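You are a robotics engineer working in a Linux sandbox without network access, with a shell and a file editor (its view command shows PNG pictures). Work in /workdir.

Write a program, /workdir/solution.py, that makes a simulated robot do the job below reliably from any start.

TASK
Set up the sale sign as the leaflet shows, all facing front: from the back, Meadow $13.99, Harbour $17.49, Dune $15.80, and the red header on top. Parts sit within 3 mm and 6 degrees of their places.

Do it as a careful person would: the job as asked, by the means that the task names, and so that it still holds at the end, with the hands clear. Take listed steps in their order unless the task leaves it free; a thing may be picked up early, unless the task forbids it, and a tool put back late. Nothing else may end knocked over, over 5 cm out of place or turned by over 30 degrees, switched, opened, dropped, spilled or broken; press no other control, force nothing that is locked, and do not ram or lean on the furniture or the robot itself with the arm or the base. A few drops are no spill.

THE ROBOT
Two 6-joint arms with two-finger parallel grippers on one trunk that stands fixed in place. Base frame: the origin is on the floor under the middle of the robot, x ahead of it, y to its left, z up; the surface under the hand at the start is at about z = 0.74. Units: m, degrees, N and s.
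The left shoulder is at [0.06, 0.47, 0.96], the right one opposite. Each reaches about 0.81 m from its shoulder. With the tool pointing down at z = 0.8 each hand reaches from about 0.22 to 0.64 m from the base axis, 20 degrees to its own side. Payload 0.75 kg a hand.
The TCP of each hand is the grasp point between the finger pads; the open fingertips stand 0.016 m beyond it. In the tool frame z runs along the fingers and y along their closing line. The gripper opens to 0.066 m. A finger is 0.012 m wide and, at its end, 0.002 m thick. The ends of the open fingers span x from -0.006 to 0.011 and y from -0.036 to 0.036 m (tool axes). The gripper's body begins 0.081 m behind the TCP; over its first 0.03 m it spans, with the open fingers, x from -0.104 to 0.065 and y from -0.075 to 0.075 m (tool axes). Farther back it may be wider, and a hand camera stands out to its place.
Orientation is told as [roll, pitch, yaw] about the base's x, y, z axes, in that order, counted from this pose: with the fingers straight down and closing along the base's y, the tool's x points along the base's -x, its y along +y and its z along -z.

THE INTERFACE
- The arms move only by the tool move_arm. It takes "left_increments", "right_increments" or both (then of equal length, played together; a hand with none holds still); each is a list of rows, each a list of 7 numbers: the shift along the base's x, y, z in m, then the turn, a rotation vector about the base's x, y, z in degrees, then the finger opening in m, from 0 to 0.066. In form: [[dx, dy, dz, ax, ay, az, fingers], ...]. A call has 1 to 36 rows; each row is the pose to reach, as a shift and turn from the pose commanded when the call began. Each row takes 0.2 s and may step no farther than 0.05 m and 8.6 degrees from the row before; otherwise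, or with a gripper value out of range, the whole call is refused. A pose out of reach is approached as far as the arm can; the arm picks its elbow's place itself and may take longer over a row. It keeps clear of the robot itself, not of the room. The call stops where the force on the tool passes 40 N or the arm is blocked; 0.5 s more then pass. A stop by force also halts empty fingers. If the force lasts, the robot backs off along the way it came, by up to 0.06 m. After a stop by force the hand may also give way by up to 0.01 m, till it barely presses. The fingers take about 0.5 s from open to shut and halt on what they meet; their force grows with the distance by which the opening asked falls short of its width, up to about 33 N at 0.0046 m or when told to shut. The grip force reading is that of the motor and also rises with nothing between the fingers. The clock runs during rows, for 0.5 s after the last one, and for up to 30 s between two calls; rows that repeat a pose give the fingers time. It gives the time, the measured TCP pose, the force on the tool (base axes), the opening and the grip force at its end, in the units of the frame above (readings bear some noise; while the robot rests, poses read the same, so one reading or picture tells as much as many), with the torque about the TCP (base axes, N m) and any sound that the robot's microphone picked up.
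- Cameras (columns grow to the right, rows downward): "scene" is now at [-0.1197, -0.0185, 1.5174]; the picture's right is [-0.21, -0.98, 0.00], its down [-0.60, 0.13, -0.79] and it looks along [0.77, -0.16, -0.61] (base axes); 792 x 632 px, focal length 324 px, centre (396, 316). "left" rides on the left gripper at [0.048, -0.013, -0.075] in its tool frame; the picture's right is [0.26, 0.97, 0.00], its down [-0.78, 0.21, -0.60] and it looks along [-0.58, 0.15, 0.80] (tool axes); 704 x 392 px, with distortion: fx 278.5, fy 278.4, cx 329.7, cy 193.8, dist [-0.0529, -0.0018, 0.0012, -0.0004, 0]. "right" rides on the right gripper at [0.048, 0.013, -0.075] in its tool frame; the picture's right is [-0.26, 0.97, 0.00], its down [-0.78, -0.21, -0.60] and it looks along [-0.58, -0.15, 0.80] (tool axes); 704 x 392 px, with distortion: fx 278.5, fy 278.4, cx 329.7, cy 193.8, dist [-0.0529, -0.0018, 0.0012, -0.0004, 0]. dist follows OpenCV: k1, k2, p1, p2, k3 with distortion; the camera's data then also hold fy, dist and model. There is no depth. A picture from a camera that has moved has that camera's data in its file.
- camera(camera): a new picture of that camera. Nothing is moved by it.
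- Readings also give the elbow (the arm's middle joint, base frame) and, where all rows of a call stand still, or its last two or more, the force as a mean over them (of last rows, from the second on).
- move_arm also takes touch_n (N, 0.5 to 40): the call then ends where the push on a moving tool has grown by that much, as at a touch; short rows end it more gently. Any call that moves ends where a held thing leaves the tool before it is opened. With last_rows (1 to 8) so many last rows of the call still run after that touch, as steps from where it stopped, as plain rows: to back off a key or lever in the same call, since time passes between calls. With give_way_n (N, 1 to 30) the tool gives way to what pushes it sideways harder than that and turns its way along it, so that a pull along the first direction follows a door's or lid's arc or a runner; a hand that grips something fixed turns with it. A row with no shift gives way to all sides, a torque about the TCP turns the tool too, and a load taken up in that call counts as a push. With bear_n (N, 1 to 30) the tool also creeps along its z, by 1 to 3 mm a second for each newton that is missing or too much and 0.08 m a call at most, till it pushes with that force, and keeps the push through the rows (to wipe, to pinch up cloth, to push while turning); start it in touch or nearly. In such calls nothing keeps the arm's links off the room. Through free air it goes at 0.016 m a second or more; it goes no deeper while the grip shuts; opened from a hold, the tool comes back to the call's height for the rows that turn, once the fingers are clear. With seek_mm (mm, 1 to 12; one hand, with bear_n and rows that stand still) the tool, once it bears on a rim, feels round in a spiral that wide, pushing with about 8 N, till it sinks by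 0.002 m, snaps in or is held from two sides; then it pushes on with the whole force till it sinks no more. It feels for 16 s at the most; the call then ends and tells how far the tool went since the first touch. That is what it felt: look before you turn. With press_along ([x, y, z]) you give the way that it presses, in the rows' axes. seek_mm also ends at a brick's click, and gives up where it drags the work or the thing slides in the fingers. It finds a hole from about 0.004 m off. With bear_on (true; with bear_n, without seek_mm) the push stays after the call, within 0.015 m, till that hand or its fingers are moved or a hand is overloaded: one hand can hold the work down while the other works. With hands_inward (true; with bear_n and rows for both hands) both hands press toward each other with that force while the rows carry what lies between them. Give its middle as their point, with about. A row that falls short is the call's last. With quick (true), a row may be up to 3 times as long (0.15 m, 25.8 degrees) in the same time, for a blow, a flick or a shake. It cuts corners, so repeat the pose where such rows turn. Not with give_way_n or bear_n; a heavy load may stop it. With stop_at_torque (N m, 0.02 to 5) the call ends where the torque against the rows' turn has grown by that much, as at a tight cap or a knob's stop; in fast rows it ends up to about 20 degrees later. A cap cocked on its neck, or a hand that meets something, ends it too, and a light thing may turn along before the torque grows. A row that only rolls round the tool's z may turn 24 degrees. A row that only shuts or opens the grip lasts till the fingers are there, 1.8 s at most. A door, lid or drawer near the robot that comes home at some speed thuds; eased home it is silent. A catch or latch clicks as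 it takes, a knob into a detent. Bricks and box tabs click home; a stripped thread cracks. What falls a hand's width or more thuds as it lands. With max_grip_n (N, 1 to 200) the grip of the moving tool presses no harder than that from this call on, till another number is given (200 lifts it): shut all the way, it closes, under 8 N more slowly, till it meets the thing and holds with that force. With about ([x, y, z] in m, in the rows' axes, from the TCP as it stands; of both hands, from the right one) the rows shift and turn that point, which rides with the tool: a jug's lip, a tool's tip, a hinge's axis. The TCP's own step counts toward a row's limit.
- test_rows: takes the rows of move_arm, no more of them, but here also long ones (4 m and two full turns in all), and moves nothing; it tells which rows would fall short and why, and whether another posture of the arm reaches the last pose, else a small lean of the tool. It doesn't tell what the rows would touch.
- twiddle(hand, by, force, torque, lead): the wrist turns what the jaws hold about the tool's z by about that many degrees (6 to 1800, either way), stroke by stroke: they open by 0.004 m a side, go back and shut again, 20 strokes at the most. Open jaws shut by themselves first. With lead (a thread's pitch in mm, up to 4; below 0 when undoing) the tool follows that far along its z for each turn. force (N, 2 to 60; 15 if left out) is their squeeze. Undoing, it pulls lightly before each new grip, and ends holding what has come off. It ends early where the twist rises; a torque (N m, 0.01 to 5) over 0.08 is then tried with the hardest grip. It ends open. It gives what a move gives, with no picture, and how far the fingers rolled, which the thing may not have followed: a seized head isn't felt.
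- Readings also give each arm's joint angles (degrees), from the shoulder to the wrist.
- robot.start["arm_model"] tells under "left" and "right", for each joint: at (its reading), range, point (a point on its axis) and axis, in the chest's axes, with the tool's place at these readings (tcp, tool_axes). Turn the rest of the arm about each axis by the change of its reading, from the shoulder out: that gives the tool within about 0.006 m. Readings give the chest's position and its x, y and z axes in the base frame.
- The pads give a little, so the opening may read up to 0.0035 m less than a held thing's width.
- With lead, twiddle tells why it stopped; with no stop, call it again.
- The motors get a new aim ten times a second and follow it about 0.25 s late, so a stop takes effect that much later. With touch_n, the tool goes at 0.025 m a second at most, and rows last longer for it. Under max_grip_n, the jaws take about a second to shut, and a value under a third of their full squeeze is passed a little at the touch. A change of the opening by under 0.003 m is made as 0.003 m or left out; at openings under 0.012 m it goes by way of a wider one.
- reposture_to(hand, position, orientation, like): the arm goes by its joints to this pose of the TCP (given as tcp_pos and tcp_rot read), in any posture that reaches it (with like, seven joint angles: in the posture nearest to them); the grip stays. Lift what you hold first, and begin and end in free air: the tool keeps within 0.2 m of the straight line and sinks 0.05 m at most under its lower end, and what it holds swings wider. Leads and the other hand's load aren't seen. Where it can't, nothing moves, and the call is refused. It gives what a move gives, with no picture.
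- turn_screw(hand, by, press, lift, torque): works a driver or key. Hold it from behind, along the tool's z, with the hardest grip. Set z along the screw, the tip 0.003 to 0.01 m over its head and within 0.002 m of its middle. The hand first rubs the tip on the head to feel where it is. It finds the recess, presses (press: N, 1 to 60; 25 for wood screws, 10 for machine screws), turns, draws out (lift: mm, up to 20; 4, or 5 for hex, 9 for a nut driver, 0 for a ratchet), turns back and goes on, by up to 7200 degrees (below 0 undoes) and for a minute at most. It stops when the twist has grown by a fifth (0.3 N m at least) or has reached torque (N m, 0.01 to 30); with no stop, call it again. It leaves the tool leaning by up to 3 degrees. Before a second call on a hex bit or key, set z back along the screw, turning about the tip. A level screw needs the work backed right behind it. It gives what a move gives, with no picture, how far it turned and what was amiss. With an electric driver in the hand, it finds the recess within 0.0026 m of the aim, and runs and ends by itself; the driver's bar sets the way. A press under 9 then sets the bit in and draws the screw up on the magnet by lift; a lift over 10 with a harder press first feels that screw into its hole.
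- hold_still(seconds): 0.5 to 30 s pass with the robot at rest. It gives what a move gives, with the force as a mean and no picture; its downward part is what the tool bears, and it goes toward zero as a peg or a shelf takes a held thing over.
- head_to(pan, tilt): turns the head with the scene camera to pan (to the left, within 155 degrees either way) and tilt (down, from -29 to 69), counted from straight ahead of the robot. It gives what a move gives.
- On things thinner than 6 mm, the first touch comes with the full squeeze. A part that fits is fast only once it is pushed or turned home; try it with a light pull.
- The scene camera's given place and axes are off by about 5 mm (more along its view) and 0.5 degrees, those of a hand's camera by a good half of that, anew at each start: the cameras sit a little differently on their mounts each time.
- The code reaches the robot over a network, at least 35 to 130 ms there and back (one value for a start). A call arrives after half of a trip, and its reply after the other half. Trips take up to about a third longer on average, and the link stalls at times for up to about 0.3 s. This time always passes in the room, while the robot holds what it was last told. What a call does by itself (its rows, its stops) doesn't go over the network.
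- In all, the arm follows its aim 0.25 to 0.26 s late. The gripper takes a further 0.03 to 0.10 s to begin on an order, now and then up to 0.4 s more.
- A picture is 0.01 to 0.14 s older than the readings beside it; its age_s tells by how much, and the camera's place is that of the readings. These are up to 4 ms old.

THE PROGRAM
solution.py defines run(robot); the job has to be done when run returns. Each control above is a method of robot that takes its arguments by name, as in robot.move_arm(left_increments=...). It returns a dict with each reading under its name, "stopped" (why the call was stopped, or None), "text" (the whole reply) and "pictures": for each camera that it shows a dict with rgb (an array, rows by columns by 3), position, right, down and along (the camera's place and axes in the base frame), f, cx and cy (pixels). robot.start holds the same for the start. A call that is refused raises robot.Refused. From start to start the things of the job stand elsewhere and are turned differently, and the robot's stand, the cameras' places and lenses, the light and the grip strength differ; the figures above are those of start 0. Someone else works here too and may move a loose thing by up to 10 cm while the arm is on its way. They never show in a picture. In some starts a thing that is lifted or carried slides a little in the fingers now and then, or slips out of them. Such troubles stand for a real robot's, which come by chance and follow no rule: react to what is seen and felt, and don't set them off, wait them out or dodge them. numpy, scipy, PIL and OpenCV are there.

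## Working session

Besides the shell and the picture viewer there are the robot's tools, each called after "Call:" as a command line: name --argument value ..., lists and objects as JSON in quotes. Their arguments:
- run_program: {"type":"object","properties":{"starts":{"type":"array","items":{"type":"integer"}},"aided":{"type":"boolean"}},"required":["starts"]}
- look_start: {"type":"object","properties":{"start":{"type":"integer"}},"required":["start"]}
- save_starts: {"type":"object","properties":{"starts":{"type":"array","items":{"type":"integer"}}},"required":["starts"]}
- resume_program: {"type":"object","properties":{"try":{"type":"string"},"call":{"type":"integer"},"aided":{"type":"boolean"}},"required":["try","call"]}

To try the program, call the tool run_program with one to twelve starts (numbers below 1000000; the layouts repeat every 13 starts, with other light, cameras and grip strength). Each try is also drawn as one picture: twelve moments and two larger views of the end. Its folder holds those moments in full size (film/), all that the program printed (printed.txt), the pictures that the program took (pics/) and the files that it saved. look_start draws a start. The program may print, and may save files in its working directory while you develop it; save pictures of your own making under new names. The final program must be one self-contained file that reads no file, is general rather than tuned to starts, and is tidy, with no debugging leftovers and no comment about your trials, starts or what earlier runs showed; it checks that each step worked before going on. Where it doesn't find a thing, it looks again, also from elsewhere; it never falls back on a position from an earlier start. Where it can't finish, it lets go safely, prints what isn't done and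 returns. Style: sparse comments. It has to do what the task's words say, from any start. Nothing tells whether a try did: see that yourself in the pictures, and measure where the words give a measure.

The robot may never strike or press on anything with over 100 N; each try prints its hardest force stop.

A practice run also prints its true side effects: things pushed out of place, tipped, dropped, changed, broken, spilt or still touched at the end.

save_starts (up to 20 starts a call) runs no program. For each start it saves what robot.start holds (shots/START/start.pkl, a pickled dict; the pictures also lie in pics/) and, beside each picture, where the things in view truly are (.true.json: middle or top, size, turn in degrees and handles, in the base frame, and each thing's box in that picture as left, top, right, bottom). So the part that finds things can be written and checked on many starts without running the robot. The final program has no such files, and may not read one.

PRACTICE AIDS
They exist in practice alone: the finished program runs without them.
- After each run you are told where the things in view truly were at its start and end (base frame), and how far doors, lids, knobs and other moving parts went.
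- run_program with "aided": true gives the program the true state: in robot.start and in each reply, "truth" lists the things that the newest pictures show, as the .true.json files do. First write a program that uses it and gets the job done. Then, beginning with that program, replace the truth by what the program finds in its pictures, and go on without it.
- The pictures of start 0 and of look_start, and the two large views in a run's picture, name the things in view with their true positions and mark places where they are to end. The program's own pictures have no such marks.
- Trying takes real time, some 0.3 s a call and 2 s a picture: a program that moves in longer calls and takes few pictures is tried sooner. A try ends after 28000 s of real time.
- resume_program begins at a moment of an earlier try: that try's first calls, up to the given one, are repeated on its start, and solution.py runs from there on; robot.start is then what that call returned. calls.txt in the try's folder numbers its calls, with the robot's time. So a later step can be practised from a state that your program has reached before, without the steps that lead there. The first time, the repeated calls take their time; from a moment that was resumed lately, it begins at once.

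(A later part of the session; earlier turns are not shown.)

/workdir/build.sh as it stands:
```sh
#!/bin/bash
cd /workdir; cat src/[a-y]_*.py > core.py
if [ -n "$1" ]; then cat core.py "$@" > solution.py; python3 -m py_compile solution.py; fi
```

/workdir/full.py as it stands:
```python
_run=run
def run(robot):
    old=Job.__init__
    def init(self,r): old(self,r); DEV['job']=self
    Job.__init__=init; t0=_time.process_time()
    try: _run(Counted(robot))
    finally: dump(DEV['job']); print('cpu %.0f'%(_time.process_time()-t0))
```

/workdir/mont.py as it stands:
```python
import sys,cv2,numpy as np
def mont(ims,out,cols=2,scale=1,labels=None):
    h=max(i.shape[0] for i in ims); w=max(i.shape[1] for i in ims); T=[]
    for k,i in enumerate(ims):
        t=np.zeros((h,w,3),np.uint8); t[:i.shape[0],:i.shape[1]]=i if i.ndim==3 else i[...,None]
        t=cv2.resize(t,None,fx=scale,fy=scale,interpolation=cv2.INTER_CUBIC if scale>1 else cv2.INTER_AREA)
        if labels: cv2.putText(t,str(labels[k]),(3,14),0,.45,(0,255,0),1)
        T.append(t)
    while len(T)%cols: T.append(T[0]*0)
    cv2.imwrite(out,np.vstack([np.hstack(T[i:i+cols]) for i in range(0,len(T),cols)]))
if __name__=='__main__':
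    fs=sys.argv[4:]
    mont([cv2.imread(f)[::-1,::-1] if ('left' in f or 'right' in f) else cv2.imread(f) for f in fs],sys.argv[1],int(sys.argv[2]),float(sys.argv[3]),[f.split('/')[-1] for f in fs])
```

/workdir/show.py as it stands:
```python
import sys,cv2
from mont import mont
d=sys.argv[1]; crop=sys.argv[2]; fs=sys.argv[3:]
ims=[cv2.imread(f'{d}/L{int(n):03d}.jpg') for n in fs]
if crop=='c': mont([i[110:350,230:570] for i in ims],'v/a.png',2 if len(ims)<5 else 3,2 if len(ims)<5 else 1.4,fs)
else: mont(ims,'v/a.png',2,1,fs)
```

Call:
resume_program --try "019_start24" --call 677

```text
start 24: the program ran to its end; ended at 1806 s after 369 calls; force stops 0; side effects: none; picture: runs/023_start24/film.png
truly, at the start (base frame, m): dune style block middle [0.371, -0.199, 0.754], turned -124.0 degrees; harbour style block middle [0.472, -0.324, 0.754], turned -57.0 degrees; meadow style block middle [0.633, -0.293, 0.754], turned -62.0 degrees; number one cube middle [0.41, 0.09, 0.754], turned -89.0 degrees; number five cube middle [0.657, 0.095, 0.754], turned -87.0 degrees; number eight cube middle [0.597, 0.07, 0.754], turned -101.0 degrees; number zero cube middle [0.545, -0.314, 0.754], turned -67.0 degrees; number one cube middle [0.402, -0.393, 0.754], turned -126.0 degrees; number seven cube middle [0.541, 0.129, 0.754], turned -86.0 degrees; number four cube middle [0.633, 0.154, 0.754], turned -98.0 degrees; number nine cube middle [0.481, 0.056, 0.754], turned -116.0 degrees; number one cube middle [0.535, 0.314, 0.754], turned -110.0 degrees; number three cube middle [0.595, 0.284, 0.754], turned -84.0 degrees; number nine cube middle [0.424, 0.22, 0.754], turned -71.0 degrees; number nine cube middle [0.478, 0.247, 0.754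], turned -83.0 degrees; sale header middle [0.77, -0.362, 0.781], turned -71.0 degrees
truly, at the end (base frame, m): dune style block middle [0.505, -0.025, 0.767], turned -89.0 degrees; harbour style block middle [0.57, -0.024, 0.779], turned -90.0 degrees; meadow style block middle [0.636, -0.026, 0.791], turned -90.0 degrees; number one cube middle [0.571, -0.097, 0.779], turned -90.0 degrees; number five cube middle [0.286, -0.147, 0.753], turned 179.0 degrees; number eight cube middle [0.504, -0.172, 0.767], turned -90.0 degrees; number zero cube middle [0.505, -0.204, 0.767], turned -90.0 degrees; number one cube middle [0.637, -0.096, 0.791], turned -90.0 degrees; number seven cube middle [0.571, -0.129, 0.779], turned -89.0 degrees; number four cube middle [0.571, -0.171, 0.779], turned -90.0 degrees; number nine cube middle [0.571, -0.203, 0.779], turned -90.0 degrees; number one cube middle [0.505, -0.097, 0.767], turned -90.0 degrees; number three cube middle [0.637, -0.129, 0.791], turned -90.0 degrees; number nine cube middle [0.638, -0.17, 0.791], turned -90.0 degrees; number nine cube middle [0.637, -0.204, 0.791], turned -90.0 degrees; sale header middle [0.683, -0.11, 0.819], turned -90.0 degrees
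Not done: meadow in the back row, 1 in the back row, 9 in the back row, harbour in the middle row, 7 in the middle row, dune in the front row, 1 in the front row, 5 in the front row, 8 in the front row, 0 in the front row
cpu 48
```

```bash
cd /workdir; grep -E "push|   lean|Trouble|insert|off\[" runs/023_start24/log.txt | sed -E 's/Hhea \S+//; s/ gap\S+//; s/ c[0-9]+//; s/\[[a-z0-9 ]*\]//' | tr -s ' ' | tr '\n' ';' | sed 's/;L/\nL/g' | cut -c1-1200
```

```text
 push 0; lean [-6.7 -5.8] True; lean [0.3 1.6] True; push 5; lean [13.3 -4.9] True; lean [11.5 -4.2] True; lean [ 8.4 -3.1] True; lean [-12.5 5.6] True; lean [ 0.4 -0.1] True; push -5; lean [-11.6 9.7] True; lean [-9.6 8.3] True; lean [-0. 0.1] True; push 0; lean [0.1 0.1] True; push 7; lean [15.3 -5.5] True; lean [12.7 -4.6] True; lean [11.7 -4.2] True; lean [-0. 0.] True; push -7; lean [-15.5 5.6] True; lean [-13.5 5. ] True; lean [ 0.5 -0. ] True; push 4; lean [12.5 1.7] False; lean [13. 2.] False; lean [11.8 2.5] False; lean [-1.2 2.4] True; push -4; lean [-14.1 5.1] True; lean [-11.8 4.4] True; lean [0.1 0.1] True; -- insert
L62 r S0.82/704 G[ -0.1 -87.7 10.6] y90.4 r-0.3 t30.9 off[ -5.6 0.3 35.2 1.1 -14.6 -1. ]
L63 r S0.77/658 G[ 0.1 -86.4 9.6] y90.0 r0.3 t29.8 off[ -7.8 -0. 19.7 3.1 -15.3 0.3]
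L64 r S0.73/565 G[ -0. -86.1 9.8] y90.1 r0.6 t30.2 off[ -9.5 -1.3 8.2 -0.4 -16. 0.2]
L65 r S0.93/159 lean0.9 pitch-0.0 z820 off[-1. 0.7 0.7 -0.8 0.2 -0.7];
```

```bash
cd /workdir; ./build.sh dev.py full.py
```

```text
(no output)
```

Call:
run_program --starts '[40,41,42,43,44,45,46,47,48,49,50,51]'

```text
start 40: the program ran to its end; ended at 1077 s after 632 calls; force stops 0; side effects: none; picture: runs/024_start40/film.png
truly, at the start (base frame, m): dune style block middle [0.434, -0.341, 0.754], turned -97.0 degrees; harbour style block middle [0.577, -0.417, 0.754], turned -101.0 degrees; meadow style block middle [0.597, -0.342, 0.754], turned -91.0 degrees; number one cube middle [0.659, 0.16, 0.754], turned -103.0 degrees; number five cube middle [0.675, 0.096, 0.754], turned -70.0 degrees; number eight cube middle [0.609, 0.051, 0.754], turned -92.0 degrees; number zero cube middle [0.545, -0.273, 0.754], turned -66.0 degrees; number one cube middle [0.353, -0.384, 0.754], turned -104.0 degrees; number seven cube middle [0.415, -0.033, 0.754], turned -97.0 degrees; number four cube middle [0.562, 0.144, 0.754], turned -96.0 degrees; number nine cube middle [0.426, 0.025, 0.754], turned -125.0 degrees; number one cube middle [0.444, 0.267, 0.754], turned -126.0 degrees; number three cube middle [0.601, 0.254, 0.754], turned -126.0 degrees; number nine cube middle [0.425, 0.177, 0.754], turned -62.0 degrees; number nine cube middle [0.664, 0.307, 0.754], turned -97.0 degrees; sale header middle [0.696, -0.377, 0.781], turned -58.0 degrees
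truly, at the end (base frame, m): dune style block middle [0.504, -0.026, 0.767], turned -91.0 degrees; harbour style block middle [0.57, -0.026, 0.779], turned -90.0 degrees; meadow style block middle [0.637, -0.026, 0.791], turned -90.0 degrees; number one cube middle [0.504, -0.098, 0.767], turned -90.0 degrees; number five cube middle [0.504, -0.13, 0.767], turned -90.0 degrees; number eight cube middle [0.504, -0.172, 0.767], turned -90.0 degrees; number zero cube middle [0.504, -0.204, 0.767], turned -90.0 degrees; number one cube middle [0.57, -0.098, 0.779], turned -89.0 degrees; number seven cube middle [0.57, -0.13, 0.779], turned -90.0 degrees; number four cube middle [0.57, -0.172, 0.779], turned -90.0 degrees; number nine cube middle [0.637, -0.204, 0.791], turned -89.0 degrees; number one cube middle [0.637, -0.097, 0.791], turned -91.0 degrees; number three cube middle [0.636, -0.13, 0.791], turned -90.0 degrees; number nine cube middle [0.636, -0.172, 0.791], turned -90.0 degrees; number nine cube middle [0.571, -0.204, 0.779], turned -90.0 degrees; sale header middle [0.683, -0.11, 0.819], turned -90.0 degrees
The sign is set up.
cpu 72

start 41: the program ran to its end; ended at 1402 s after 769 calls; force stops 0; side effects: none; picture: runs/024_start41/film.png
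truly, at the start (base frame, m): dune style block middle [0.377, -0.023, 0.754], turned -65.0 degrees; harbour style block middle [0.579, -0.249, 0.754], turned -81.0 degrees; meadow style block middle [0.594, -0.107, 0.754], turned -79.0 degrees; number one cube middle [0.526, 0.357, 0.754], turned -95.0 degrees; number five cube middle [0.659, 0.404, 0.754], turned -86.0 degrees; number eight cube middle [0.613, 0.266, 0.754], turned -75.0 degrees; number zero cube middle [0.519, -0.117, 0.754], turned -61.0 degrees; number one cube middle [0.379, -0.095, 0.754], turned -115.0 degrees; number seven cube middle [0.547, 0.311, 0.754], turned -102.0 degrees; number four cube middle [0.664, 0.306, 0.754], turned -91.0 degrees; number nine cube middle [0.451, 0.256, 0.754], turned -74.0 degrees; number one cube middle [0.558, 0.518, 0.754], turned -100.0 degrees; number three cube middle [0.719, 0.385, 0.754], turned -92.0 degrees; number nine cube middle [0.427, 0.389, 0.754], turned -85.0 degrees; number nine cube middle [0.475, 0.453, 0.754], turned -105.0 degrees; sale header middle [0.667, -0.182, 0.781], turned -97.0 degrees
truly, at the end (base frame, m): dune style block middle [0.503, 0.174, 0.767], turned -90.0 degrees; harbour style block middle [0.569, 0.174, 0.779], turned -90.0 degrees; meadow style block middle [0.385, -0.071, 0.754], turned -102.0 degrees; number one cube middle [0.504, 0.102, 0.767], turned -89.0 degrees; number five cube middle [0.504, 0.07, 0.767], turned -90.0 degrees; number eight cube middle [0.505, 0.028, 0.767], turned -90.0 degrees; number zero cube middle [0.505, -0.005, 0.767], turned -90.0 degrees; number one cube middle [0.636, 0.103, 0.791], turned -90.0 degrees; number seven cube middle [0.571, 0.069, 0.779], turned -89.0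 degrees; number four cube middle [0.571, 0.028, 0.779], turned -90.0 degrees; number nine cube middle [0.636, -0.003, 0.791], turned -90.0 degrees; number one cube middle [0.57, 0.102, 0.779], turned -90.0 degrees; number three cube middle [0.637, 0.07, 0.791], turned -89.0 degrees; number nine cube middle [0.636, 0.029, 0.791], turned -90.0 degrees; number nine cube middle [0.571, -0.005, 0.779], turned -90.0 degrees; sale header middle [0.68, 0.089, 0.819], turned -90.0 degrees
Trouble: stopped in row 9 (right hand): the held thing left the tool; the commanded pose is now the measured one.
Trouble: the meadow has left the fingers.
Not done: meadow in the back row
cpu 142

start 42: the program ran to its end; ended at 1022 s after 593 calls; force stops 0; side effects: none; picture: runs/024_start42/film.png
truly, at the start (base frame, m): dune style block middle [0.483, -0.293, 0.754], turned -125.0 degrees; harbour style block middle [0.542, -0.42, 0.754], turned -72.0 degrees; meadow style block middle [0.608, -0.289, 0.754], turned -92.0 degrees; number one cube middle [0.418, 0.044, 0.754], turned -70.0 degrees; number five cube middle [0.665, 0.224, 0.754], turned -66.0 degrees; number eight cube middle [0.69, 0.093, 0.754], turned -46.0 degrees; number zero cube middle [0.418, -0.288, 0.754], turned -86.0 degrees; number one cube middle [0.394, -0.354, 0.754], turned -71.0 degrees; number seven cube middle [0.604, 0.069, 0.754], turned -103.0 degrees; number four cube middle [0.533, 0.104, 0.754], turned -84.0 degrees; number nine cube middle [0.534, 0.05, 0.754], turned -97.0 degrees; number one cube middle [0.408, 0.255, 0.754], turned -118.0 degrees; number three cube middle [0.599, 0.312, 0.754], turned -107.0 degrees; number nine cube middle [0.417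, 0.157, 0.754], turned -83.0 degrees; number nine cube middle [0.593, 0.162, 0.754], turned -100.0 degrees; sale header middle [0.675, -0.393, 0.781], turned -97.0 degrees
truly, at the end (base frame, m): dune style block middle [0.504, -0.026, 0.767], turned -90.0 degrees; harbour style block middle [0.57, -0.026, 0.779], turned -90.0 degrees; meadow style block middle [0.637, -0.024, 0.791], turned -90.0 degrees; number one cube middle [0.638, -0.096, 0.791], turned -90.0 degrees; number five cube middle [0.505, -0.13, 0.767], turned -89.0 degrees; number eight cube middle [0.505, -0.171, 0.767], turned -89.0 degrees; number zero cube middle [0.506, -0.203, 0.767], turned -90.0 degrees; number one cube middle [0.572, -0.097, 0.779], turned -90.0 degrees; number seven cube middle [0.571, -0.129, 0.779], turned -91.0 degrees; number four cube middle [0.572, -0.171, 0.779], turned -90.0 degrees; number nine cube middle [0.571, -0.203, 0.779], turned -90.0 degrees; number one cube middle [0.505, -0.097, 0.767], turned -90.0 degrees; number three cube middle [0.637, -0.129, 0.791], turned -90.0 degrees; number nine cube middle [0.638, -0.17, 0.791], turned -90.0 degrees; number nine cube middle [0.637, -0.203, 0.791], turned -90.0 degrees; sale header middle [0.683, -0.108, 0.819], turned -90.0 degrees
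The sign is set up.
cpu 73

start 43: the program ran to its end; ended at 917 s after 548 calls; force stops 0; side effects: none; picture: runs/024_start43/film.png
truly, at the start (base frame, m): dune style block middle [0.349, -0.208, 0.754], turned -67.0 degrees; harbour style block middle [0.563, -0.459, 0.754], turned -86.0 degrees; meadow style block middle [0.608, -0.313, 0.754], turned -83.0 degrees; number one cube middle [0.411, 0.021, 0.754], turned -131.0 degrees; number five cube middle [0.659, 0.153, 0.754], turned -98.0 degrees; number eight cube middle [0.662, 0.096, 0.754], turned -70.0 degrees; number zero cube middle [0.533, -0.274, 0.754], turned -82.0 degrees; number one cube middle [0.385, -0.361, 0.754], turned -122.0 degrees; number seven cube middle [0.545, 0.123, 0.754], turned -100.0 degrees; number four cube middle [0.565, 0.054, 0.754], turned -108.0 degrees; number nine cube middle [0.487, 0.086, 0.754], turned -82.0 degrees; number one cube middle [0.37, 0.172, 0.754], turned -110.0 degrees; number three cube middle [0.479, 0.287, 0.754], turned -59.0 degrees; number nine cube middle [0.405, 0.12, 0.754], turned -120.0 degrees; number nine cube middle [0.638, 0.307, 0.754], turned -74.0 degrees; sale header middle [0.676, -0.39, 0.781], turned -101.0 degrees
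truly, at the end (base frame, m): dune style block middle [0.504, -0.026, 0.767], turned -90.0 degrees; harbour style block middle [0.57, -0.026, 0.779], turned -90.0 degrees; meadow style block middle [0.637, -0.026, 0.791], turned -89.0 degrees; number one cube middle [0.571, -0.098, 0.779], turned -90.0 degrees; number five cube middle [0.504, -0.13, 0.767], turned -90.0 degrees; number eight cube middle [0.504, -0.172, 0.767], turned -90.0 degrees; number zero cube middle [0.505, -0.204, 0.767], turned -90.0 degrees; number one cube middle [0.637, -0.097, 0.791], turned -90.0 degrees; number seven cube middle [0.57, -0.13, 0.779], turned -90.0 degrees; number four cube middle [0.571, -0.172, 0.779], turned -90.0 degrees; number nine cube middle [0.636, -0.172, 0.791], turned -89.0 degrees; number one cube middle [0.505, -0.097, 0.767], turned -90.0 degrees; number three cube middle [0.637, -0.13, 0.791], turned -90.0 degrees; number nine cube middle [0.637, -0.204, 0.791], turned -90.0 degrees; number nine cube middle [0.57, -0.204, 0.779], turned -90.0 degrees; sale header middle [0.683, -0.109, 0.819], turned -90.0 degrees
The sign is set up.
cpu 70

start 44: the program ran to its end; ended at 1011 s after 607 calls; force stops 0; side effects: none; picture: runs/024_start44/film.png
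truly, at the start (base frame, m): dune style block middle [0.391, -0.204, 0.754], turned -81.0 degrees; harbour style block middle [0.428, -0.404, 0.754], turned -93.0 degrees; meadow style block middle [0.597, -0.337, 0.754], turned -76.0 degrees; number one cube middle [0.423, 0.093, 0.754], turned -126.0 degrees; number five cube middle [0.729, 0.188, 0.754], turned -56.0 degrees; number eight cube middle [0.632, 0.053, 0.754], turned -70.0 degrees; number zero cube middle [0.444, -0.312, 0.754], turned -120.0 degrees; number one cube middle [0.521, -0.384, 0.754], turned -93.0 degrees; number seven cube middle [0.537, 0.08, 0.754], turned -57.0 degrees; number four cube middle [0.56, 0.139, 0.754], turned -134.0 degrees; number nine cube middle [0.613, 0.139, 0.754], turned -107.0 degrees; number one cube middle [0.424, 0.151, 0.754], turned -65.0 degrees; number three cube middle [0.608, 0.235, 0.754], turned -108.0 degrees; number nine cube middle [0.452, 0.211, 0.754], turned -85.0 degrees; number nine cube middle [0.54, 0.298, 0.754], turned -57.0 degrees; sale header middle [0.674, -0.381, 0.781], turned -91.0 degrees
truly, at the end (base frame, m): dune style block middle [0.504, -0.027, 0.767], turned -90.0 degrees; harbour style block middle [0.569, -0.026, 0.779], turned -90.0 degrees; meadow style block middle [0.636, -0.026, 0.791], turned -89.0 degrees; number one cube middle [0.57, -0.098, 0.779], turned -91.0 degrees; number five cube middle [0.503, -0.131, 0.767], turned -90.0 degrees; number eight cube middle [0.504, -0.173, 0.767], turned -90.0 degrees; number zero cube middle [0.504, -0.205, 0.767], turned -90.0 degrees; number one cube middle [0.636, -0.097, 0.791], turned -90.0 degrees; number seven cube middle [0.57, -0.13, 0.779], turned -89.0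 degrees; number four cube middle [0.57, -0.172, 0.779], turned -90.0 degrees; number nine cube middle [0.57, -0.204, 0.779], turned -90.0 degrees; number one cube middle [0.504, -0.098, 0.767], turned -90.0 degrees; number three cube middle [0.635, -0.13, 0.791], turned -90.0 degrees; number nine cube middle [0.637, -0.171, 0.791], turned -90.0 degrees; number nine cube middle [0.636, -0.204, 0.791], turned -90.0 degrees; sale header middle [0.682, -0.11, 0.819], turned -90.0 degrees
Trouble: the meadow is not where it was, or can't be reached.
Trouble: the 8 is not where it was, or can't be reached.
The sign is set up.
cpu 84

start 45: the program ran to its end; ended at 836 s after 502 calls; force stops 0; side effects: none; picture: runs/024_start45/film.png
truly, at the start (base frame, m): dune style block middle [0.42, -0.262, 0.754], turned -78.0 degrees; harbour style block middle [0.491, -0.322, 0.754], turned -105.0 degrees; meadow style block middle [0.589, -0.315, 0.754], turned -95.0 degrees; number one cube middle [0.432, 0.082, 0.754], turned -105.0 degrees; number five cube middle [0.699, 0.128, 0.754], turned -66.0 degrees; number eight cube middle [0.652, 0.072, 0.754], turned -95.0 degrees; number zero cube middle [0.545, -0.344, 0.754], turned -96.0 degrees; number one cube middle [0.523, -0.455, 0.754], turned -129.0 degrees; number seven cube middle [0.607, 0.084, 0.754], turned -99.0 degrees; number four cube middle [0.544, 0.118, 0.754], turned -78.0 degrees; number nine cube middle [0.439, 0.007, 0.754], turned -90.0 degrees; number one cube middle [0.399, 0.141, 0.754], turned -51.0 degrees; number three cube middle [0.682, 0.184, 0.754], turned -119.0 degrees; number nine cube middle [0.374, 0.087, 0.754], turned -85.0 degrees; number nine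 cube middle [0.497, 0.186, 0.754], turned -92.0 degrees; sale header middle [0.676, -0.393, 0.781], turned -89.0 degrees
truly, at the end (base frame, m): dune style block middle [0.504, -0.026, 0.767], turned -90.0 degrees; harbour style block middle [0.57, -0.026, 0.779], turned -90.0 degrees; meadow style block middle [0.636, -0.026, 0.791], turned -90.0 degrees; number one cube middle [0.504, -0.098, 0.767], turned -90.0 degrees; number five cube middle [0.504, -0.13, 0.767], turned -90.0 degrees; number eight cube middle [0.504, -0.172, 0.767], turned -90.0 degrees; number zero cube middle [0.504, -0.204, 0.767], turned -90.0 degrees; number one cube middle [0.57, -0.097, 0.779], turned -90.0 degrees; number seven cube middle [0.57, -0.13, 0.779], turned -89.0 degrees; number four cube middle [0.571, -0.172, 0.779], turned -90.0 degrees; number nine cube middle [0.637, -0.204, 0.791], turned -90.0 degrees; number one cube middle [0.637, -0.097, 0.791], turned -90.0 degrees; number three cube middle [0.637, -0.13, 0.791], turned -90.0 degrees; number nine cube middle [0.637, -0.171, 0.791], turned -91.0 degrees; number nine cube middle [0.57, -0.204, 0.779], turned -90.0 degrees; sale header middle [0.683, -0.11, 0.819], turned -90.0 degrees
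Trouble: the 9 is not gripped well.
Trouble: the 9 is not where it was, or can't be reached.
The sign is set up.
cpu 63

start 46: the program ran to its end; ended at 897 s after 536 calls; force stops 0; side effects: none; picture: runs/024_start46/film.png
truly, at the start (base frame, m): dune style block middle [0.443, -0.303, 0.754], turned -92.0 degrees; harbour style block middle [0.529, -0.423, 0.754], turned -98.0 degrees; meadow style block middle [0.602, -0.361, 0.754], turned -77.0 degrees; number one cube middle [0.413, 0.063, 0.754], turned -109.0 degrees; number five cube middle [0.674, 0.238, 0.754], turned -51.0 degrees; number eight cube middle [0.67, 0.094, 0.754], turned -76.0 degrees; number zero cube middle [0.536, -0.324, 0.754], turned -105.0 degrees; number one cube middle [0.428, -0.409, 0.754], turned -103.0 degrees; number seven cube middle [0.543, 0.059, 0.754], turned -103.0 degrees; number four cube middle [0.654, 0.172, 0.754], turned -96.0 degrees; number nine cube middle [0.562, 0.145, 0.754], turned -118.0 degrees; number one cube middle [0.565, 0.312, 0.754], turned -80.0 degrees; number three cube middle [0.617, 0.308, 0.754], turned -80.0 degrees; number nine cube middle [0.459, 0.219, 0.754], turned -83.0 degrees; number nine cube middle [0.594, 0.213, 0.754], turned -87.0 degrees; sale header middle [0.701, -0.373, 0.781], turned -84.0 degrees
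truly, at the end (base frame, m): dune style block middle [0.504, -0.026, 0.767], turned -90.0 degrees; harbour style block middle [0.57, -0.026, 0.779], turned -91.0 degrees; meadow style block middle [0.636, -0.025, 0.791], turned -90.0 degrees; number one cube middle [0.57, -0.099, 0.779], turned -90.0 degrees; number five cube middle [0.504, -0.13, 0.767], turned -90.0 degrees; number eight cube middle [0.504, -0.172, 0.767], turned -90.0 degrees; number zero cube middle [0.504, -0.205, 0.767], turned -90.0 degrees; number one cube middle [0.636, -0.097, 0.791], turned -90.0 degrees; number seven cube middle [0.57, -0.13, 0.779], turned -90.0 degrees; number four cube middle [0.57, -0.172, 0.779], turned -90.0 degrees; number nine cube middle [0.571, -0.205, 0.779], turned -90.0 degrees; number one cube middle [0.504, -0.099, 0.767], turned -90.0 degrees; number three cube middle [0.636, -0.13, 0.791], turned -90.0 degrees; number nine cube middle [0.637, -0.171, 0.791], turned -90.0 degrees; number nine cube middle [0.636, -0.204, 0.791], turned -90.0 degrees; sale header middle [0.684, -0.11, 0.819], turned -90.0 degrees
The sign is set up.
cpu 71

start 47: the program ran to its end; ended at 939 s after 537 calls; force stops 0; side effects: none; picture: runs/024_start47/film.png
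truly, at the start (base frame, m): dune style block middle [0.419, -0.303, 0.754], turned -115.0 degrees; harbour style block middle [0.594, -0.456, 0.754], turned -93.0 degrees; meadow style block middle [0.601, -0.29, 0.754], turned -81.0 degrees; number one cube middle [0.436, 0.013, 0.754], turned -109.0 degrees; number five cube middle [0.684, 0.133, 0.754], turned -120.0 degrees; number eight cube middle [0.633, 0.089, 0.754], turned -64.0 degrees; number zero cube middle [0.511, -0.28, 0.754], turned -66.0 degrees; number one cube middle [0.597, -0.364, 0.754], turned -124.0 degrees; number seven cube middle [0.536, 0.084, 0.754], turned -113.0 degrees; number four cube middle [0.594, 0.151, 0.754], turned -122.0 degrees; number nine cube middle [0.443, 0.067, 0.754], turned -82.0 degrees; number one cube middle [0.347, 0.244, 0.754], turned -117.0 degrees; number three cube middle [0.477, 0.269, 0.754], turned -55.0 degrees; number nine cube middle [0.391, 0.176, 0.754], turned -82.0 degrees; number nine cube middle [0.613, 0.314, 0.754], turned -109.0 degrees; sale header middle [0.663, -0.351, 0.781], turned -87.0 degrees
truly, at the end (base frame, m): dune style block middle [0.504, -0.026, 0.767], turned -89.0 degrees; harbour style block middle [0.57, -0.026, 0.779], turned -90.0 degrees; meadow style block middle [0.636, -0.026, 0.791], turned -90.0 degrees; number one cube middle [0.571, -0.098, 0.779], turned -89.0 degrees; number five cube middle [0.505, -0.13, 0.767], turned -90.0 degrees; number eight cube middle [0.504, -0.172, 0.767], turned -90.0 degrees; number zero cube middle [0.504, -0.204, 0.767], turned -90.0 degrees; number one cube middle [0.637, -0.097, 0.791], turned -90.0 degrees; number seven cube middle [0.57, -0.13, 0.779], turned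 -90.0 degrees; number four cube middle [0.57, -0.172, 0.779], turned -90.0 degrees; number nine cube middle [0.637, -0.171, 0.791], turned -90.0 degrees; number one cube middle [0.504, -0.098, 0.767], turned -90.0 degrees; number three cube middle [0.636, -0.13, 0.791], turned -90.0 degrees; number nine cube middle [0.636, -0.204, 0.791], turned -90.0 degrees; number nine cube middle [0.57, -0.204, 0.779], turned -90.0 degrees; sale header middle [0.683, -0.11, 0.819], turned -90.0 degrees
The sign is set up.
cpu 66

start 48: the program ran to its end; ended at 931 s after 540 calls; force stops 0; side effects: none; picture: runs/024_start48/film.png
truly, at the start (base frame, m): dune style block middle [0.357, -0.251, 0.754], turned -86.0 degrees; harbour style block middle [0.421, -0.391, 0.754], turned -99.0 degrees; meadow style block middle [0.603, -0.345, 0.754], turned -100.0 degrees; number one cube middle [0.427, 0.106, 0.754], turned -76.0 degrees; number five cube middle [0.727, 0.206, 0.754], turned -79.0 degrees; number eight cube middle [0.622, 0.091, 0.754], turned -95.0 degrees; number zero cube middle [0.478, -0.337, 0.754], turned -73.0 degrees; number one cube middle [0.61, -0.437, 0.754], turned -63.0 degrees; number seven cube middle [0.561, 0.051, 0.754], turned -94.0 degrees; number four cube middle [0.574, 0.113, 0.754], turned -95.0 degrees; number nine cube middle [0.37, -0.021, 0.754], turned -85.0 degrees; number one cube middle [0.35, 0.214, 0.754], turned -71.0 degrees; number three cube middle [0.632, 0.291, 0.754], turned -78.0 degrees; number nine cube middle [0.481, 0.238, 0.754], turned -116.0 degrees; number nine cube middle [0.574, 0.285, 0.754], turned -63.0 degrees; sale header middle [0.672, -0.369, 0.781], turned -94.0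 degrees
truly, at the end (base frame, m): dune style block middle [0.505, -0.026, 0.767], turned -90.0 degrees; harbour style block middle [0.57, -0.026, 0.779], turned -90.0 degrees; meadow style block middle [0.636, -0.025, 0.791], turned -90.0 degrees; number one cube middle [0.57, -0.098, 0.779], turned -90.0 degrees; number five cube middle [0.505, -0.129, 0.767], turned -90.0 degrees; number eight cube middle [0.504, -0.172, 0.767], turned -90.0 degrees; number zero cube middle [0.504, -0.204, 0.767], turned -90.0 degrees; number one cube middle [0.637, -0.097, 0.791], turned -90.0 degrees; number seven cube middle [0.57, -0.13, 0.779], turned -90.0 degrees; number four cube middle [0.571, -0.171, 0.779], turned -90.0 degrees; number nine cube middle [0.637, -0.171, 0.791], turned -90.0 degrees; number one cube middle [0.505, -0.097, 0.767], turned -90.0 degrees; number three cube middle [0.636, -0.13, 0.791], turned -90.0 degrees; number nine cube middle [0.57, -0.204, 0.779], turned -90.0 degrees; number nine cube middle [0.636, -0.204, 0.791], turned -90.0 degrees; sale header middle [0.683, -0.11, 0.819], turned -90.0 degrees
The sign is set up.
cpu 65

start 49: the program ran to its end; ended at 908 s after 533 calls; force stops 0; side effects: none; picture: runs/024_start49/film.png
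truly, at the start (base frame, m): dune style block middle [0.444, -0.332, 0.754], turned -64.0 degrees; harbour style block middle [0.53, -0.403, 0.754], turned -85.0 degrees; meadow style block middle [0.64, -0.31, 0.754], turned -115.0 degrees; number one cube middle [0.428, 0.061, 0.754], turned -103.0 degrees; number five cube middle [0.532, 0.153, 0.754], turned -56.0 degrees; number eight cube middle [0.603, 0.071, 0.754], turned -108.0 degrees; number zero cube middle [0.558, -0.306, 0.754], turned -73.0 degrees; number one cube middle [0.48, -0.443, 0.754], turned -101.0 degrees; number seven cube middle [0.427, -0.034, 0.754], turned -119.0 degrees; number four cube middle [0.657, 0.178, 0.754], turned -77.0 degrees; number nine cube middle [0.505, 0.071, 0.754], turned -74.0 degrees; number one cube middle [0.383, 0.199, 0.754], turned -126.0 degrees; number three cube middle [0.644, 0.247, 0.754], turned -53.0 degrees; number nine cube middle [0.409, 0.121, 0.754], turned -107.0 degrees; number nine cube middle [0.454, 0.231, 0.754], turned -93.0 degrees; sale header middle [0.759, -0.383, 0.781], turned -117.0 degrees
truly, at the end (base frame, m): dune style block middle [0.504, -0.025, 0.767], turned -90.0 degrees; harbour style block middle [0.57, -0.026, 0.779], turned -90.0 degrees; meadow style block middle [0.636, -0.026, 0.791], turned -89.0 degrees; number one cube middle [0.57, -0.098, 0.779], turned -89.0 degrees; number five cube middle [0.504, -0.13, 0.767], turned -90.0 degrees; number eight cube middle [0.504, -0.172, 0.767], turned -90.0 degrees; number zero cube middle [0.504, -0.204, 0.767], turned -90.0 degrees; number one cube middle [0.637, -0.097, 0.791], turned -90.0 degrees; number seven cube middle [0.57, -0.13, 0.779], turned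 -89.0 degrees; number four cube middle [0.57, -0.172, 0.779], turned -90.0 degrees; number nine cube middle [0.57, -0.204, 0.779], turned -90.0 degrees; number one cube middle [0.504, -0.098, 0.767], turned -90.0 degrees; number three cube middle [0.636, -0.13, 0.791], turned -90.0 degrees; number nine cube middle [0.637, -0.171, 0.791], turned -90.0 degrees; number nine cube middle [0.637, -0.204, 0.791], turned -90.0 degrees; sale header middle [0.683, -0.11, 0.819], turned -90.0 degrees
The sign is set up.
cpu 73

start 50: the program ran to its end; ended at 1256 s after 749 calls; force stops 0; side effects: none; picture: runs/024_start50/film.png
truly, at the start (base frame, m): dune style block middle [0.371, -0.199, 0.754], turned -124.0 degrees; harbour style block middle [0.472, -0.324, 0.754], turned -57.0 degrees; meadow style block middle [0.633, -0.293, 0.754], turned -62.0 degrees; number one cube middle [0.41, 0.09, 0.754], turned -89.0 degrees; number five cube middle [0.657, 0.095, 0.754], turned -87.0 degrees; number eight cube middle [0.597, 0.069, 0.754], turned -101.0 degrees; number zero cube middle [0.545, -0.315, 0.754], turned -67.0 degrees; number one cube middle [0.402, -0.393, 0.754], turned -126.0 degrees; number seven cube middle [0.541, 0.129, 0.754], turned -86.0 degrees; number four cube middle [0.633, 0.154, 0.754], turned -98.0 degrees; number nine cube middle [0.481, 0.056, 0.754], turned -116.0 degrees; number one cube middle [0.535, 0.314, 0.754], turned -110.0 degrees; number three cube middle [0.595, 0.283, 0.754], turned -84.0 degrees; number nine cube middle [0.424, 0.22, 0.754], turned -71.0 degrees; number nine cube middle [0.478, 0.246, 0.754], turned -83.0 degrees; sale header middle [0.77, -0.363, 0.781], turned -71.0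 degrees
truly, at the end (base frame, m): dune style block middle [0.504, -0.026, 0.767], turned -90.0 degrees; harbour style block middle [0.57, -0.026, 0.779], turned -90.0 degrees; meadow style block middle [0.636, -0.026, 0.791], turned -90.0 degrees; number one cube middle [0.569, -0.097, 0.779], turned -90.0 degrees; number five cube middle [0.504, -0.131, 0.767], turned -90.0 degrees; number eight cube middle [0.504, -0.172, 0.767], turned -90.0 degrees; number zero cube middle [0.504, -0.205, 0.767], turned -90.0 degrees; number one cube middle [0.636, -0.097, 0.791], turned -90.0 degrees; number seven cube middle [0.57, -0.13, 0.779], turned -91.0 degrees; number four cube middle [0.571, -0.171, 0.779], turned -90.0 degrees; number nine cube middle [0.636, -0.204, 0.791], turned -90.0 degrees; number one cube middle [0.504, -0.099, 0.767], turned -90.0 degrees; number three cube middle [0.636, -0.13, 0.791], turned -90.0 degrees; number nine cube middle [0.57, -0.204, 0.779], turned -90.0 degrees; number nine cube middle [0.636, -0.172, 0.791], turned -89.0 degrees; sale header middle [0.71, -0.121, 0.773], turned -91.0 degrees
Trouble: the 9 is not gripped well.
Trouble: the 9 is not where it was, or can't be reached.
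Trouble: the meadow is not where it was, or can't be reached.
Trouble: the meadow is not gripped well.
Trouble: the meadow is not where it was, or can't be reached.
Not done: meadow in the back row, the header
cpu 111

start 51: the program ran to its end; ended at 991 s after 567 calls; force stops 0; side effects: none; picture: runs/024_start51/film.png
truly, at the start (base frame, m): dune style block middle [0.394, -0.198, 0.754], turned -84.0 degrees; harbour style block middle [0.589, -0.406, 0.754], turned -101.0 degrees; meadow style block middle [0.642, -0.3, 0.754], turned -80.0 degrees; number one cube middle [0.558, 0.149, 0.754], turned -93.0 degrees; number five cube middle [0.598, 0.214, 0.754], turned -83.0 degrees; number eight cube middle [0.676, 0.103, 0.754], turned -70.0 degrees; number zero cube middle [0.411, -0.292, 0.754], turned -80.0 degrees; number one cube middle [0.478, -0.395, 0.754], turned -87.0 degrees; number seven cube middle [0.57, 0.054, 0.754], turned -83.0 degrees; number four cube middle [0.618, 0.065, 0.754], turned -78.0 degrees; number nine cube middle [0.494, 0.078, 0.754], turned -107.0 degrees; number one cube middle [0.488, 0.285, 0.754], turned -57.0 degrees; number three cube middle [0.599, 0.279, 0.754], turned -109.0 degrees; number nine cube middle [0.438, 0.074, 0.754], turned -90.0 degrees; number nine cube middle [0.473, 0.21, 0.754], turned -80.0 degrees; sale header middle [0.706, -0.353, 0.781], turned -85.0 degrees
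truly, at the end (base frame, m): dune style block middle [0.504, -0.026, 0.767], turned -89.0 degrees; harbour style block middle [0.57, -0.026, 0.779], turned -90.0 degrees; meadow style block middle [0.637, -0.026, 0.791], turned -91.0 degrees; number one cube middle [0.505, -0.098, 0.767], turned -90.0 degrees; number five cube middle [0.505, -0.13, 0.767], turned -90.0 degrees; number eight cube middle [0.505, -0.172, 0.767], turned -90.0 degrees; number zero cube middle [0.504, -0.204, 0.767], turned -91.0 degrees; number one cube middle [0.571, -0.098, 0.779], turned -90.0 degrees; number seven cube middle [0.57, -0.13, 0.779], turned -90.0 degrees; number four cube middle [0.57, -0.172, 0.779], turned -90.0 degrees; number nine cube middle [0.636, -0.204, 0.791], turned -90.0 degrees; number one cube middle [0.637, -0.097, 0.791], turned -90.0 degrees; number three cube middle [0.636, -0.13, 0.791], turned -90.0 degrees; number nine cube middle [0.637, -0.171, 0.791], turned -89.0 degrees; number nine cube middle [0.57, -0.204, 0.779], turned -90.0 degrees; sale header middle [0.683, -0.11, 0.819], turned -90.0 degrees
Trouble: the 9 is not gripped well.
Trouble: the 9 is not where it was, or can't be reached.
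The sign is set up.
cpu 69
```

```bash
cd /workdir; python3 sm.py 024 | cut -c1-700
```

```text
024_start40 ........................... |meab@92 T..I...d. |1b@113 T..s..T..I...d. |3b@154 T..s..T..Is..T..I...d. |9b@210 T..s..T..I...d. |9b@249 T..I...d. |harm@268 T..I...d. |1m@290 T..I...d. |7m@311 T..I...d. |4m@330 T..s..T..I...d. |9m@373 T..s..T..I...d. |dunf@411 T..I...d. |1f@430 T..s..T..I...d. |5f@468 T.xsx.T..I...d. |8f@505 T..s..T..I...d. |0f@545 T..I...d. |H@566 V.T..s.B.V.T...I......dV. ?V.V.V.V.V.
     L164 slip [-1.5, -69.2, 10.0, 34.0]->[-2.3, -70.0, 1.4, 33.4]
     L165 slip [-2.3, -70.0, 1.4, 33.4]->[-0.1, -64.0, -0.6, 31.6]
024_start41 ................. |meab@66 T..s!!................................ |9b@164 T..I.....d. |9b@187 T..I...d. |3b@206 T..I...d. |1b@224 T..I...d. |harm@243 T..s..T..I...d. |9m@282 T..I...d. |4m@302 T..I...d. |7m@321 T..I...d. |1m@341 T..I...d. |dunf@360 T..I...d. |0f@381 T..I...d. |8f@401 T..I...d. |5f@421 T..Is..T..I...d. |1f@456 T..I...d. |H@475 V.T..s.B.V.T..I...dV.ST.V. ?V.V.V. |meab@571 ................................ |9b@661  |9b@661  |3b@661  |1b@661  |harm@661  |9m@661  |4m@661  |7m@661  |1m@661  |dunf@661  |0f@661  |8f@661  |5f@661  |1f@661  |H@661  ?V.V. |meab@667 ................................ |9b@761  |9b@761  |3b@761  |1b@761  |harm@761  |9m@761  |4m@761  |7m@761  |1m@7
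     Trouble: stopped in row 9 (right hand): the held thing left the tool; the commanded pose is now the measured o
     Trouble: the meadow has left the fingers.
     L53 slip [-6.6, -0.0, 6.0, 41.0]->[-6.1, 0.0, 7.0, 45.9]
     L83 slip [0.2, 0.2, -0.1, 6.7]->[0.2, -0.0, 2.6, 8.9]
     L131 slip [-1.4, 0.1, -2.1, 11.3]->[-1.4, 0.0, 0.6, 13.1]
024_start42 ................. |meab@64 T..I...d. |1b@84 T..I...d. |3b@103 T..s..T..I...d. |9b@139 T..s..T..I...d. |9b@175 T..s..T..I...d. |harm@213 T..s..T..I...d. |1m@248 T..I...d. |7m@267 T..s..T..I...d. |4m@308 T..s..T..I...d. |9m@348 T..s..T..I...d. |dunf@390 T..I...d. |1f@409 .T..s..T..I...d. |5f@447 T..s..T..I...d. |8f@485 T.xsx.T..I...d. |0f@524 T..I...d. |H@543 V.T..I...dV.ST.V. ?V.V.V.V.V.
     L71 slip [3.5, -1.6, 3.4, -18.9]->[3.5, -2.0, 0.7, -18.8]
024_start43 ............. |meab@48 T..I...d. |1b@68 T..I...d. |3b@88 T..s..T..I...d. |9b@125 T..s..T..I...d. |9b@162 T..I...d. |harm@181 T..I...d. |1m@204 T..I...d. |7m@225 T..s..T..I...d. |4m@262 T..s..T..I...d. |9m@299 T..s..T..I...d. |dunf@336 T.xI...d. |1f@356 T..s..T..I...d. |5f@392 T..s..T..I...d. |8f@428 T.xsx.T..I...d. |0f@465 T...I...d. |H@486 V.T..I......dV.V.ST.V. ?V.V.V.V.V.
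     L79 slip [0.1, -0.1, 1.6, 6.2]->[0.2, 0.3, 5.1, 7.2]
024_start44 ............ |meab@46 T.!...T..s..T..I...d. |1b@93 T..I...d. |3b@111 T..s..T..I...d. |9b@151 T..s..T..I...d. |9b@191 T..s..T..I...d. |harm@230 T..I...d. |1m@249 T..I...d. |7m@269 T..s..T..I...d.V.T..I...d. |4m@332 T..s..T..I...d. |9m@368 T..s..T..I...d. |dunf@405 T..I...d. |1f@425 T..s..T..I...d. |5f@463 T..xsx.T..I...d. |8f@504 T.!T.xsx.T..I...d. |0f@544 T..I...d. |H@562 V.T..I......dV. ?V.V.V.
     Trouble: the meadow is not where it was, or can't be reached.
     Trouble: the 8 is not where it was, or can't be reached.
024_start45 .......... |meab@38 T..I...d. |1b@59 T..I...d. |3b@77 T..s..T..I...d. |9b@114 T.!T.!T..s..T..I...d. |9b@160 T..I...d. |harm@179 T..I...d. |1m@198 T..I...d. |7m@217 T..s..T..I...d. |4m@254 T..s..T..I...d. |9m@293 T..s..T..I...d. |dunf@329 T..I...d. |1f@348 T..I...d. |5f@366 T.xs..T..I...d. |8f@402 ....T..s..T..I...d. |0f@448 T..I...d. |H@467 V.T..I...dV. ?V.V.V.V.V.
     Trouble: the 9 is not gripped well.
     Trouble: the 9 is not where it was, or can't be reached.
     L58 slip [-1.5, 0.1, 0.3, 17.6]->[-1.5, 0.1, 3.4, 20.5]
     L106 slip [-0.0, 5.9, 1.7, 47.4]->[0.8, 9.3, 0.8, 48.2]
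024_start46 ............. |meab@48 T..I...d. |1b@69 T..I...d. |3b@89 T..s..T..I...d. |9b@127 T..s..T..I...d. |9b@162 T..s..T..I...d. |harm@198 T..I...d. |1m@220 T..I...d. |7m@239 T..s..T..I...d. |4m@275 T..s..T..I...d. |9m@312 T..s..T..I...d. |dunf@350 T..I...d. |1f@368 T..s..T..I...d. |5f@405 T..s..T..I...d. |8f@444 T.xsx.T..I...d. |0f@483 T..I...d. |H@501 V.T..I...dV. ?V.V.V.V.V.
     L136 slip [0.1, 0.3, 0.4, 0.2]->[0.2, 1.3, 3.9, 0.2]
024_start47 ............. |meab@48 T..I...d. |1b@71 T..I...d. |3b@91 T..s..T..I...d. |9b@128 T..s..T..I...d. |9b@165 T..s..T..I...d. |harm@202 T..I...d. |1m@222 T..I...d. |7m@241 T..s..T..I...d. |4m@277 T..s..T..I...d. |9m@315 T..s..T..I...d. |dunf@352 T..I...d. |1f@371 T..s..T..I...d. |5f@409 T..s..T..I...d. |8f@446 T..s..T..I...d. |0f@482 T..I...d. |H@500 V.T..I...dV. ?V.V.V.V.
024_start48 ............... |meab@58 T..I...d. |1b@76 T..I...d. |3b@95 T..s..T..I...d. |9b@132 T..I...d. |9b@150 T..s..T..I...d. |harm@186 T..I...d. |1m@207 T..s..T..I...d. |7m@244 T..s..T..I...d. |4m@280 T..s..T..I...d. |9m@316 T..s..T..I...d. |dunf@353 T..I...d. |1f@373 T..s..T..I...d. |5f@413 T..s..T..I...d. |8f@449 T..s..T..I...d. |0f@486 T..I...d. |H@505 V.T..I...dV. ?V.V.V.V.
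024_start49 ......... |meab@36 T..I...d. |1b@55 T..I.....d. |3b@80 T..s..T..I...d. |9b@116 T..s..T..I...d. |9b@154 T..s..T..I...d. |harm@193 T..I...d. |1m@216 T..I...d. |7m@237 T..I...d. |4m@256 T..s..T..I...d. |9m@293 T..s..T..I...d. |dunf@332 T.xI...d. |1f@352 T..s..T..I...d. |5f@393 T..s..T..I...d. |8f@429 T..s..T..I...d. |0f@466 T..I...d. |H@485 V.T..I...dV.ST.V. ?V.V.V.V.V.
     L17 slip [0.3, -0.0, 3.3, -33.2]->[-0.5, -0.0, 3.6, -28.8]
     L129 slip [0.2, -0.6, 0.5, -0.4]->[0.2, -0.3, 3.4, 1.0]
024_start50 ............... |meab@56 T..I...d. |1b@76 T..I...d. |3b@96 T..s..T..I...d. |9b@133 T..s..T.!T.!T..s..T..I...d. |9b@201 T..I...d. |harm@223 T..I...d. |1m@245 T..I...d. |7m@265 T..s..T..I...d. |4m@303 T..s..T..I...d. |9m@341 T..I...d. |dunf@362 T..I...d. |1f@381 T..s..T..I...d. |5f@421 T..s..T..I...d. |8f@461 T..s..T..I...d. |0f@499 T..I...d. |H@517 V.T..s.B.V.T...I........dV.V.V.V. ?V.V.V.V.V. |meab@607 T.!.T.!T...I...d. |1b@647  |3b@647  |9b@647  |9b@647  |harm@647  |1m@647  |7m@647  |4m@647  |9m@647  |dunf@647  |1f@647  |5f@647  |8f@647  |0f@647  |H@647 V.V.V. ?V.V.V.V.V. |meab@695 T.!. |1b@699  |3b@699  |9b@699  |9b@699  |harm@699  |1m@699  |7m@699  |4m@699  |9m@699  |dunf@699 
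     Trouble: the 9 is not gripped well.
     Trouble: the 9 is not where it was, or can't be reached.
     L148 slip [-4.4, -84.1, 14.8, 20.5]->[-3.0, -80.7, 22.4, 31.9]
     Trouble: the meadow is not where it was, or can't be reached.
     Trouble: the meadow is not gripped well.
     Trouble: the meadow is not where it was, or can't be reached.
024_start51 ................... |meab@66 T..I...d. |1b@88 T..s..T..I...d. |3b@124 T..s..T..I...d. |9b@161 T..s..T..I...d. |9b@198 T..I...d. |harm@218 T..I...d. |1m@237 T..I...d. |7m@256 T..s..T..I...d. |4m@295 T..s..T..I...d. |9m@331 T.!T.!T..s..T..I...d. |dunf@380 T..I...d. |1f@398 T..s..T..I...d. |5f@437 T..s..T..I...d. |8f@473 T.xsx.T..I...d. |0f@511 T..I...d. |H@531 V.T..I...dV. ?V.V.V.V.V.
     Trouble: the 9 is not gripped well.
     Trouble: the 9 is not where it was, or can't be reached.
```

```bash
cd /workdir; sed -n '/===== meadow/,+12p' runs/024_start41/log.txt | head -14 | cut -c1-150; echo; for r in 50 40; do echo == $r; sed -n '/===== the header/,/inspect/p' runs/024_start$r/log.txt | head -34 | sed -E 's/ gap\S+//' | tr -s ' '| cut -c1-140; done; python3 show.py runs/024_start50 f 144 146 147 148
```

```text
===== meadow in the back row c66
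  -- reach c66
L17 c70 r S0.71/271 [hea mea har] lean0.0 pitch0.2 z781
L18 c75 r Hmea 0.89/0.97 G[-1.1  0.   1.5] y0.3 r0.3 t29.9 gap55.1 [hea] lean0.0 pitch0.1 z781
  -- set_down c75
Trouble: stopped in row 9 (right hand): the held thing left the tool; the commanded pose is now the measured one.
Trouble: the meadow has left the fingers.
L19 c80 r S0.98/1281 [0]
L20 c82 r S0.99/1608 [1 0 dun]
L21 c84 r S0.98/1286 [hea 0] lean0.6 pitch0.1 z781
L22 c88 l S0.96/1265 [2 1 2 9 9 9]
L23 c90 l [1 dun]
L24 c92 l S0.97/912 [8 7 0]
===== meadow in the back row c571

== 50
===== the header c517
 -- view c517
L139 c519 r [hea] lean-0.2 pitch0.4 z783
 -- reach c519
L140 c521 r [hea] lean0.2 pitch-0.1 z782
L141 c528 r Hhea 0.91/0.84 G[ 1.2 89.7 15. ] y-90.0 r0.2 t-5.5 []
 -- set_down c528
L142 c530 r S0.96/1095 Hhea 0.93/1.00 G[ 0.7 89. 15.5] y-90.1 r-0.8 t-3.7 [4 8 0 9]
 -- balance c532
 lean [-0.9 -1. ] True
L143 c539 r S0.96/909 [hea 4 8 0] lean0.1 pitch-0.0 z776
 -- view c539
L144 c541 r [hea 5 1] lean0.2 pitch0.4 z776
 -- reach c541
L145 c543 r [hea] lean1.0 pitch2.5 z767
L146 c545 r [hea] lean0.3 pitch2.9 z767
L147 c550 r S0.94/438 Hhea 0.81/0.79 G[ -4.4 -84.1 14.8] y91.8 r2.4 t20.5 []
 -- insert c550
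L148 c552 r S0.89/1423 Hhea 0.91/0.89 G[ -3. -80.7 22.4] y90.1 r-1.0 t31.9 [] off[ -6.2 -6.1 14.4 -9.6 -16.3 -0.8]
L149 c554 r S0.91/1406 Hhea 0.90/0.90 G[ -2.9 -81.3 22.2] y89.3 r-1.0 t32.0 [] off[ -8.6 2.6 18.9 1.8 -18.8 0.6]
L150 c556 r S0.94/1626 Hhea 0.81/0.78 G[ -2.8 -81.4 22.2] y88.6 r-1.1 t32.8 [] off[ -3.4 0.9 38.2 1.3 -13.6 0.1]
L151 c558 r S0.93/1585 Hhea 0.87/0.88 G[ -3. -80.8 22.2] y90.0 r-0.8 t32.0 [] off[ -1.7 1. 27.9 2.8 -13.7 -1.5]
L152 c562 r S0.89/1386 Hhea 0.97/0.96 G[ -3. -80.7 22.3] y90.0 r-0.6 t32.6 [] off[ -8.3 -3.9 2.7 -0.8 -13.4 -0.2]
L153 c566 r S0.94/1626 Hhea 0.89/0.88 G[ -3. -80.9 22.2] y90.0 r-0.8 t32.0 [] off[ -5.8 2. 39.2 2.7 -13.7 -0. ]
L154 c568 r S0.94/1594 Hhea 0.87/0.86 G[ -3. -80.7 22.3] y90.3 r-0.8 t32.0 [] off[ -1.7 3.4 33.8 2.5 -15. -0.4]
L155 c572 r S0.90/1392 Hhea 0.97/0.93 G[ -3.1 -80.7 22.3] y90.3 r-0.5 t32.5 [] off[ -7.6 -4.6 2.3 -0.6 -14.1 -0.1]
 -- drop_in c573
 -- view c577
L156 c579 r S0.78/347 []
 -- view c579
L157 c581 r S0.79/384 []
 -- view c585
L158 c587 l S0.90/2007 [1 mea 4 8 1 7 0 3 9]
 -- view c591
== 40
===== the header c566
 -- view c566
L153 c568 r [hea] lean-0.4 pitch0.2 z777
 -- reach c568
L154 c570 r [hea] lean0.1 pitch0.3 z779
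L155 c575 r Hhea 0.94/0.95 G[ 0. 86. 12.2] y-89.8 r0.5 t12.4 []
 -- set_down c575
L156 c577 r S0.98/1112 Hhea 0.93/0.95 G[ 0.1 86. 12.7] y-89.6 r0.4 t12.2 [9 0 4 9]
 -- balance c579
 lean [0.4 0.1] True
L157 c586 r S0.97/832 [hea 0 4 9] lean-0.1 pitch2.1 z767
 -- view c586
L158 c588 r [hea 1 5] lean-0.4 pitch0.9 z774
 -- reach c588
L159 c590 r [hea] lean1.1 pitch2.8 z766
L160 c592 r [hea] lean3.4 pitch2.4 z765
L161 c597 r S0.89/982 Hhea 0.75/0.98 G[ -1.2 -67.9 8.6] y89.9 r-0.6 t32.3 [9 9]
 -- insert c597
L162 c599 r S0.91/1419 Hhea 0.77/0.98 G[ -1.6 -68.8 10.1] y90.2 r-0.7 t33.5 [] off[ -4.1 1.8 36. 1.3 -14.8 -0.5]
L163 c601 r S0.91/1298 Hhea 0.80/0.96 G[ -1.5 -69.2 10. ] y90.0 r-0.8 t34.0 [] off[ -5.2 1.5 19.4 1.3 -15. -0.1]
L164 c603 r S0.92/1248 Hhea 0.99/0.97 G[ -2.3 -70. 1.4] y91.0 r0.1 t33.4 [] off[-10.7 -5. 16.5 0.5 -16.1 -1.1]
L165 c607 r S0.92/1408 Hhea 0.97/0.98 G[ -0.1 -64. -0.6] y90.2 r-0.0 t31.6 [] off[-10.4 -4.4 39.7 3.2 -15.9 1.1]
L166 c609 r S0.91/1194 Hhea 0.96/0.98 G[ -0. -64.2 -0.6] y90.1 r-0.1 t31.9 [] off[ -4.6 2. 24.8 1.8 -16.6 -0.1]
L167 c613 r S0.94/1045 Hhea 0.98/0.97 G[ -0.1 -64.1 -0.9] y90.3 r1.4 t33.0 [] off[-10.8 0.1 9.9 -0.5 -18.2 -0.2]
 -- drop_in c614
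 -- view c618
L168 c620 r S0.94/385 [hea] lean1.8 pitch-0.5 z820 off[-1.2 0.5 1.1 -0.7 -1.6 -1. ]
 -- inspect c620
```

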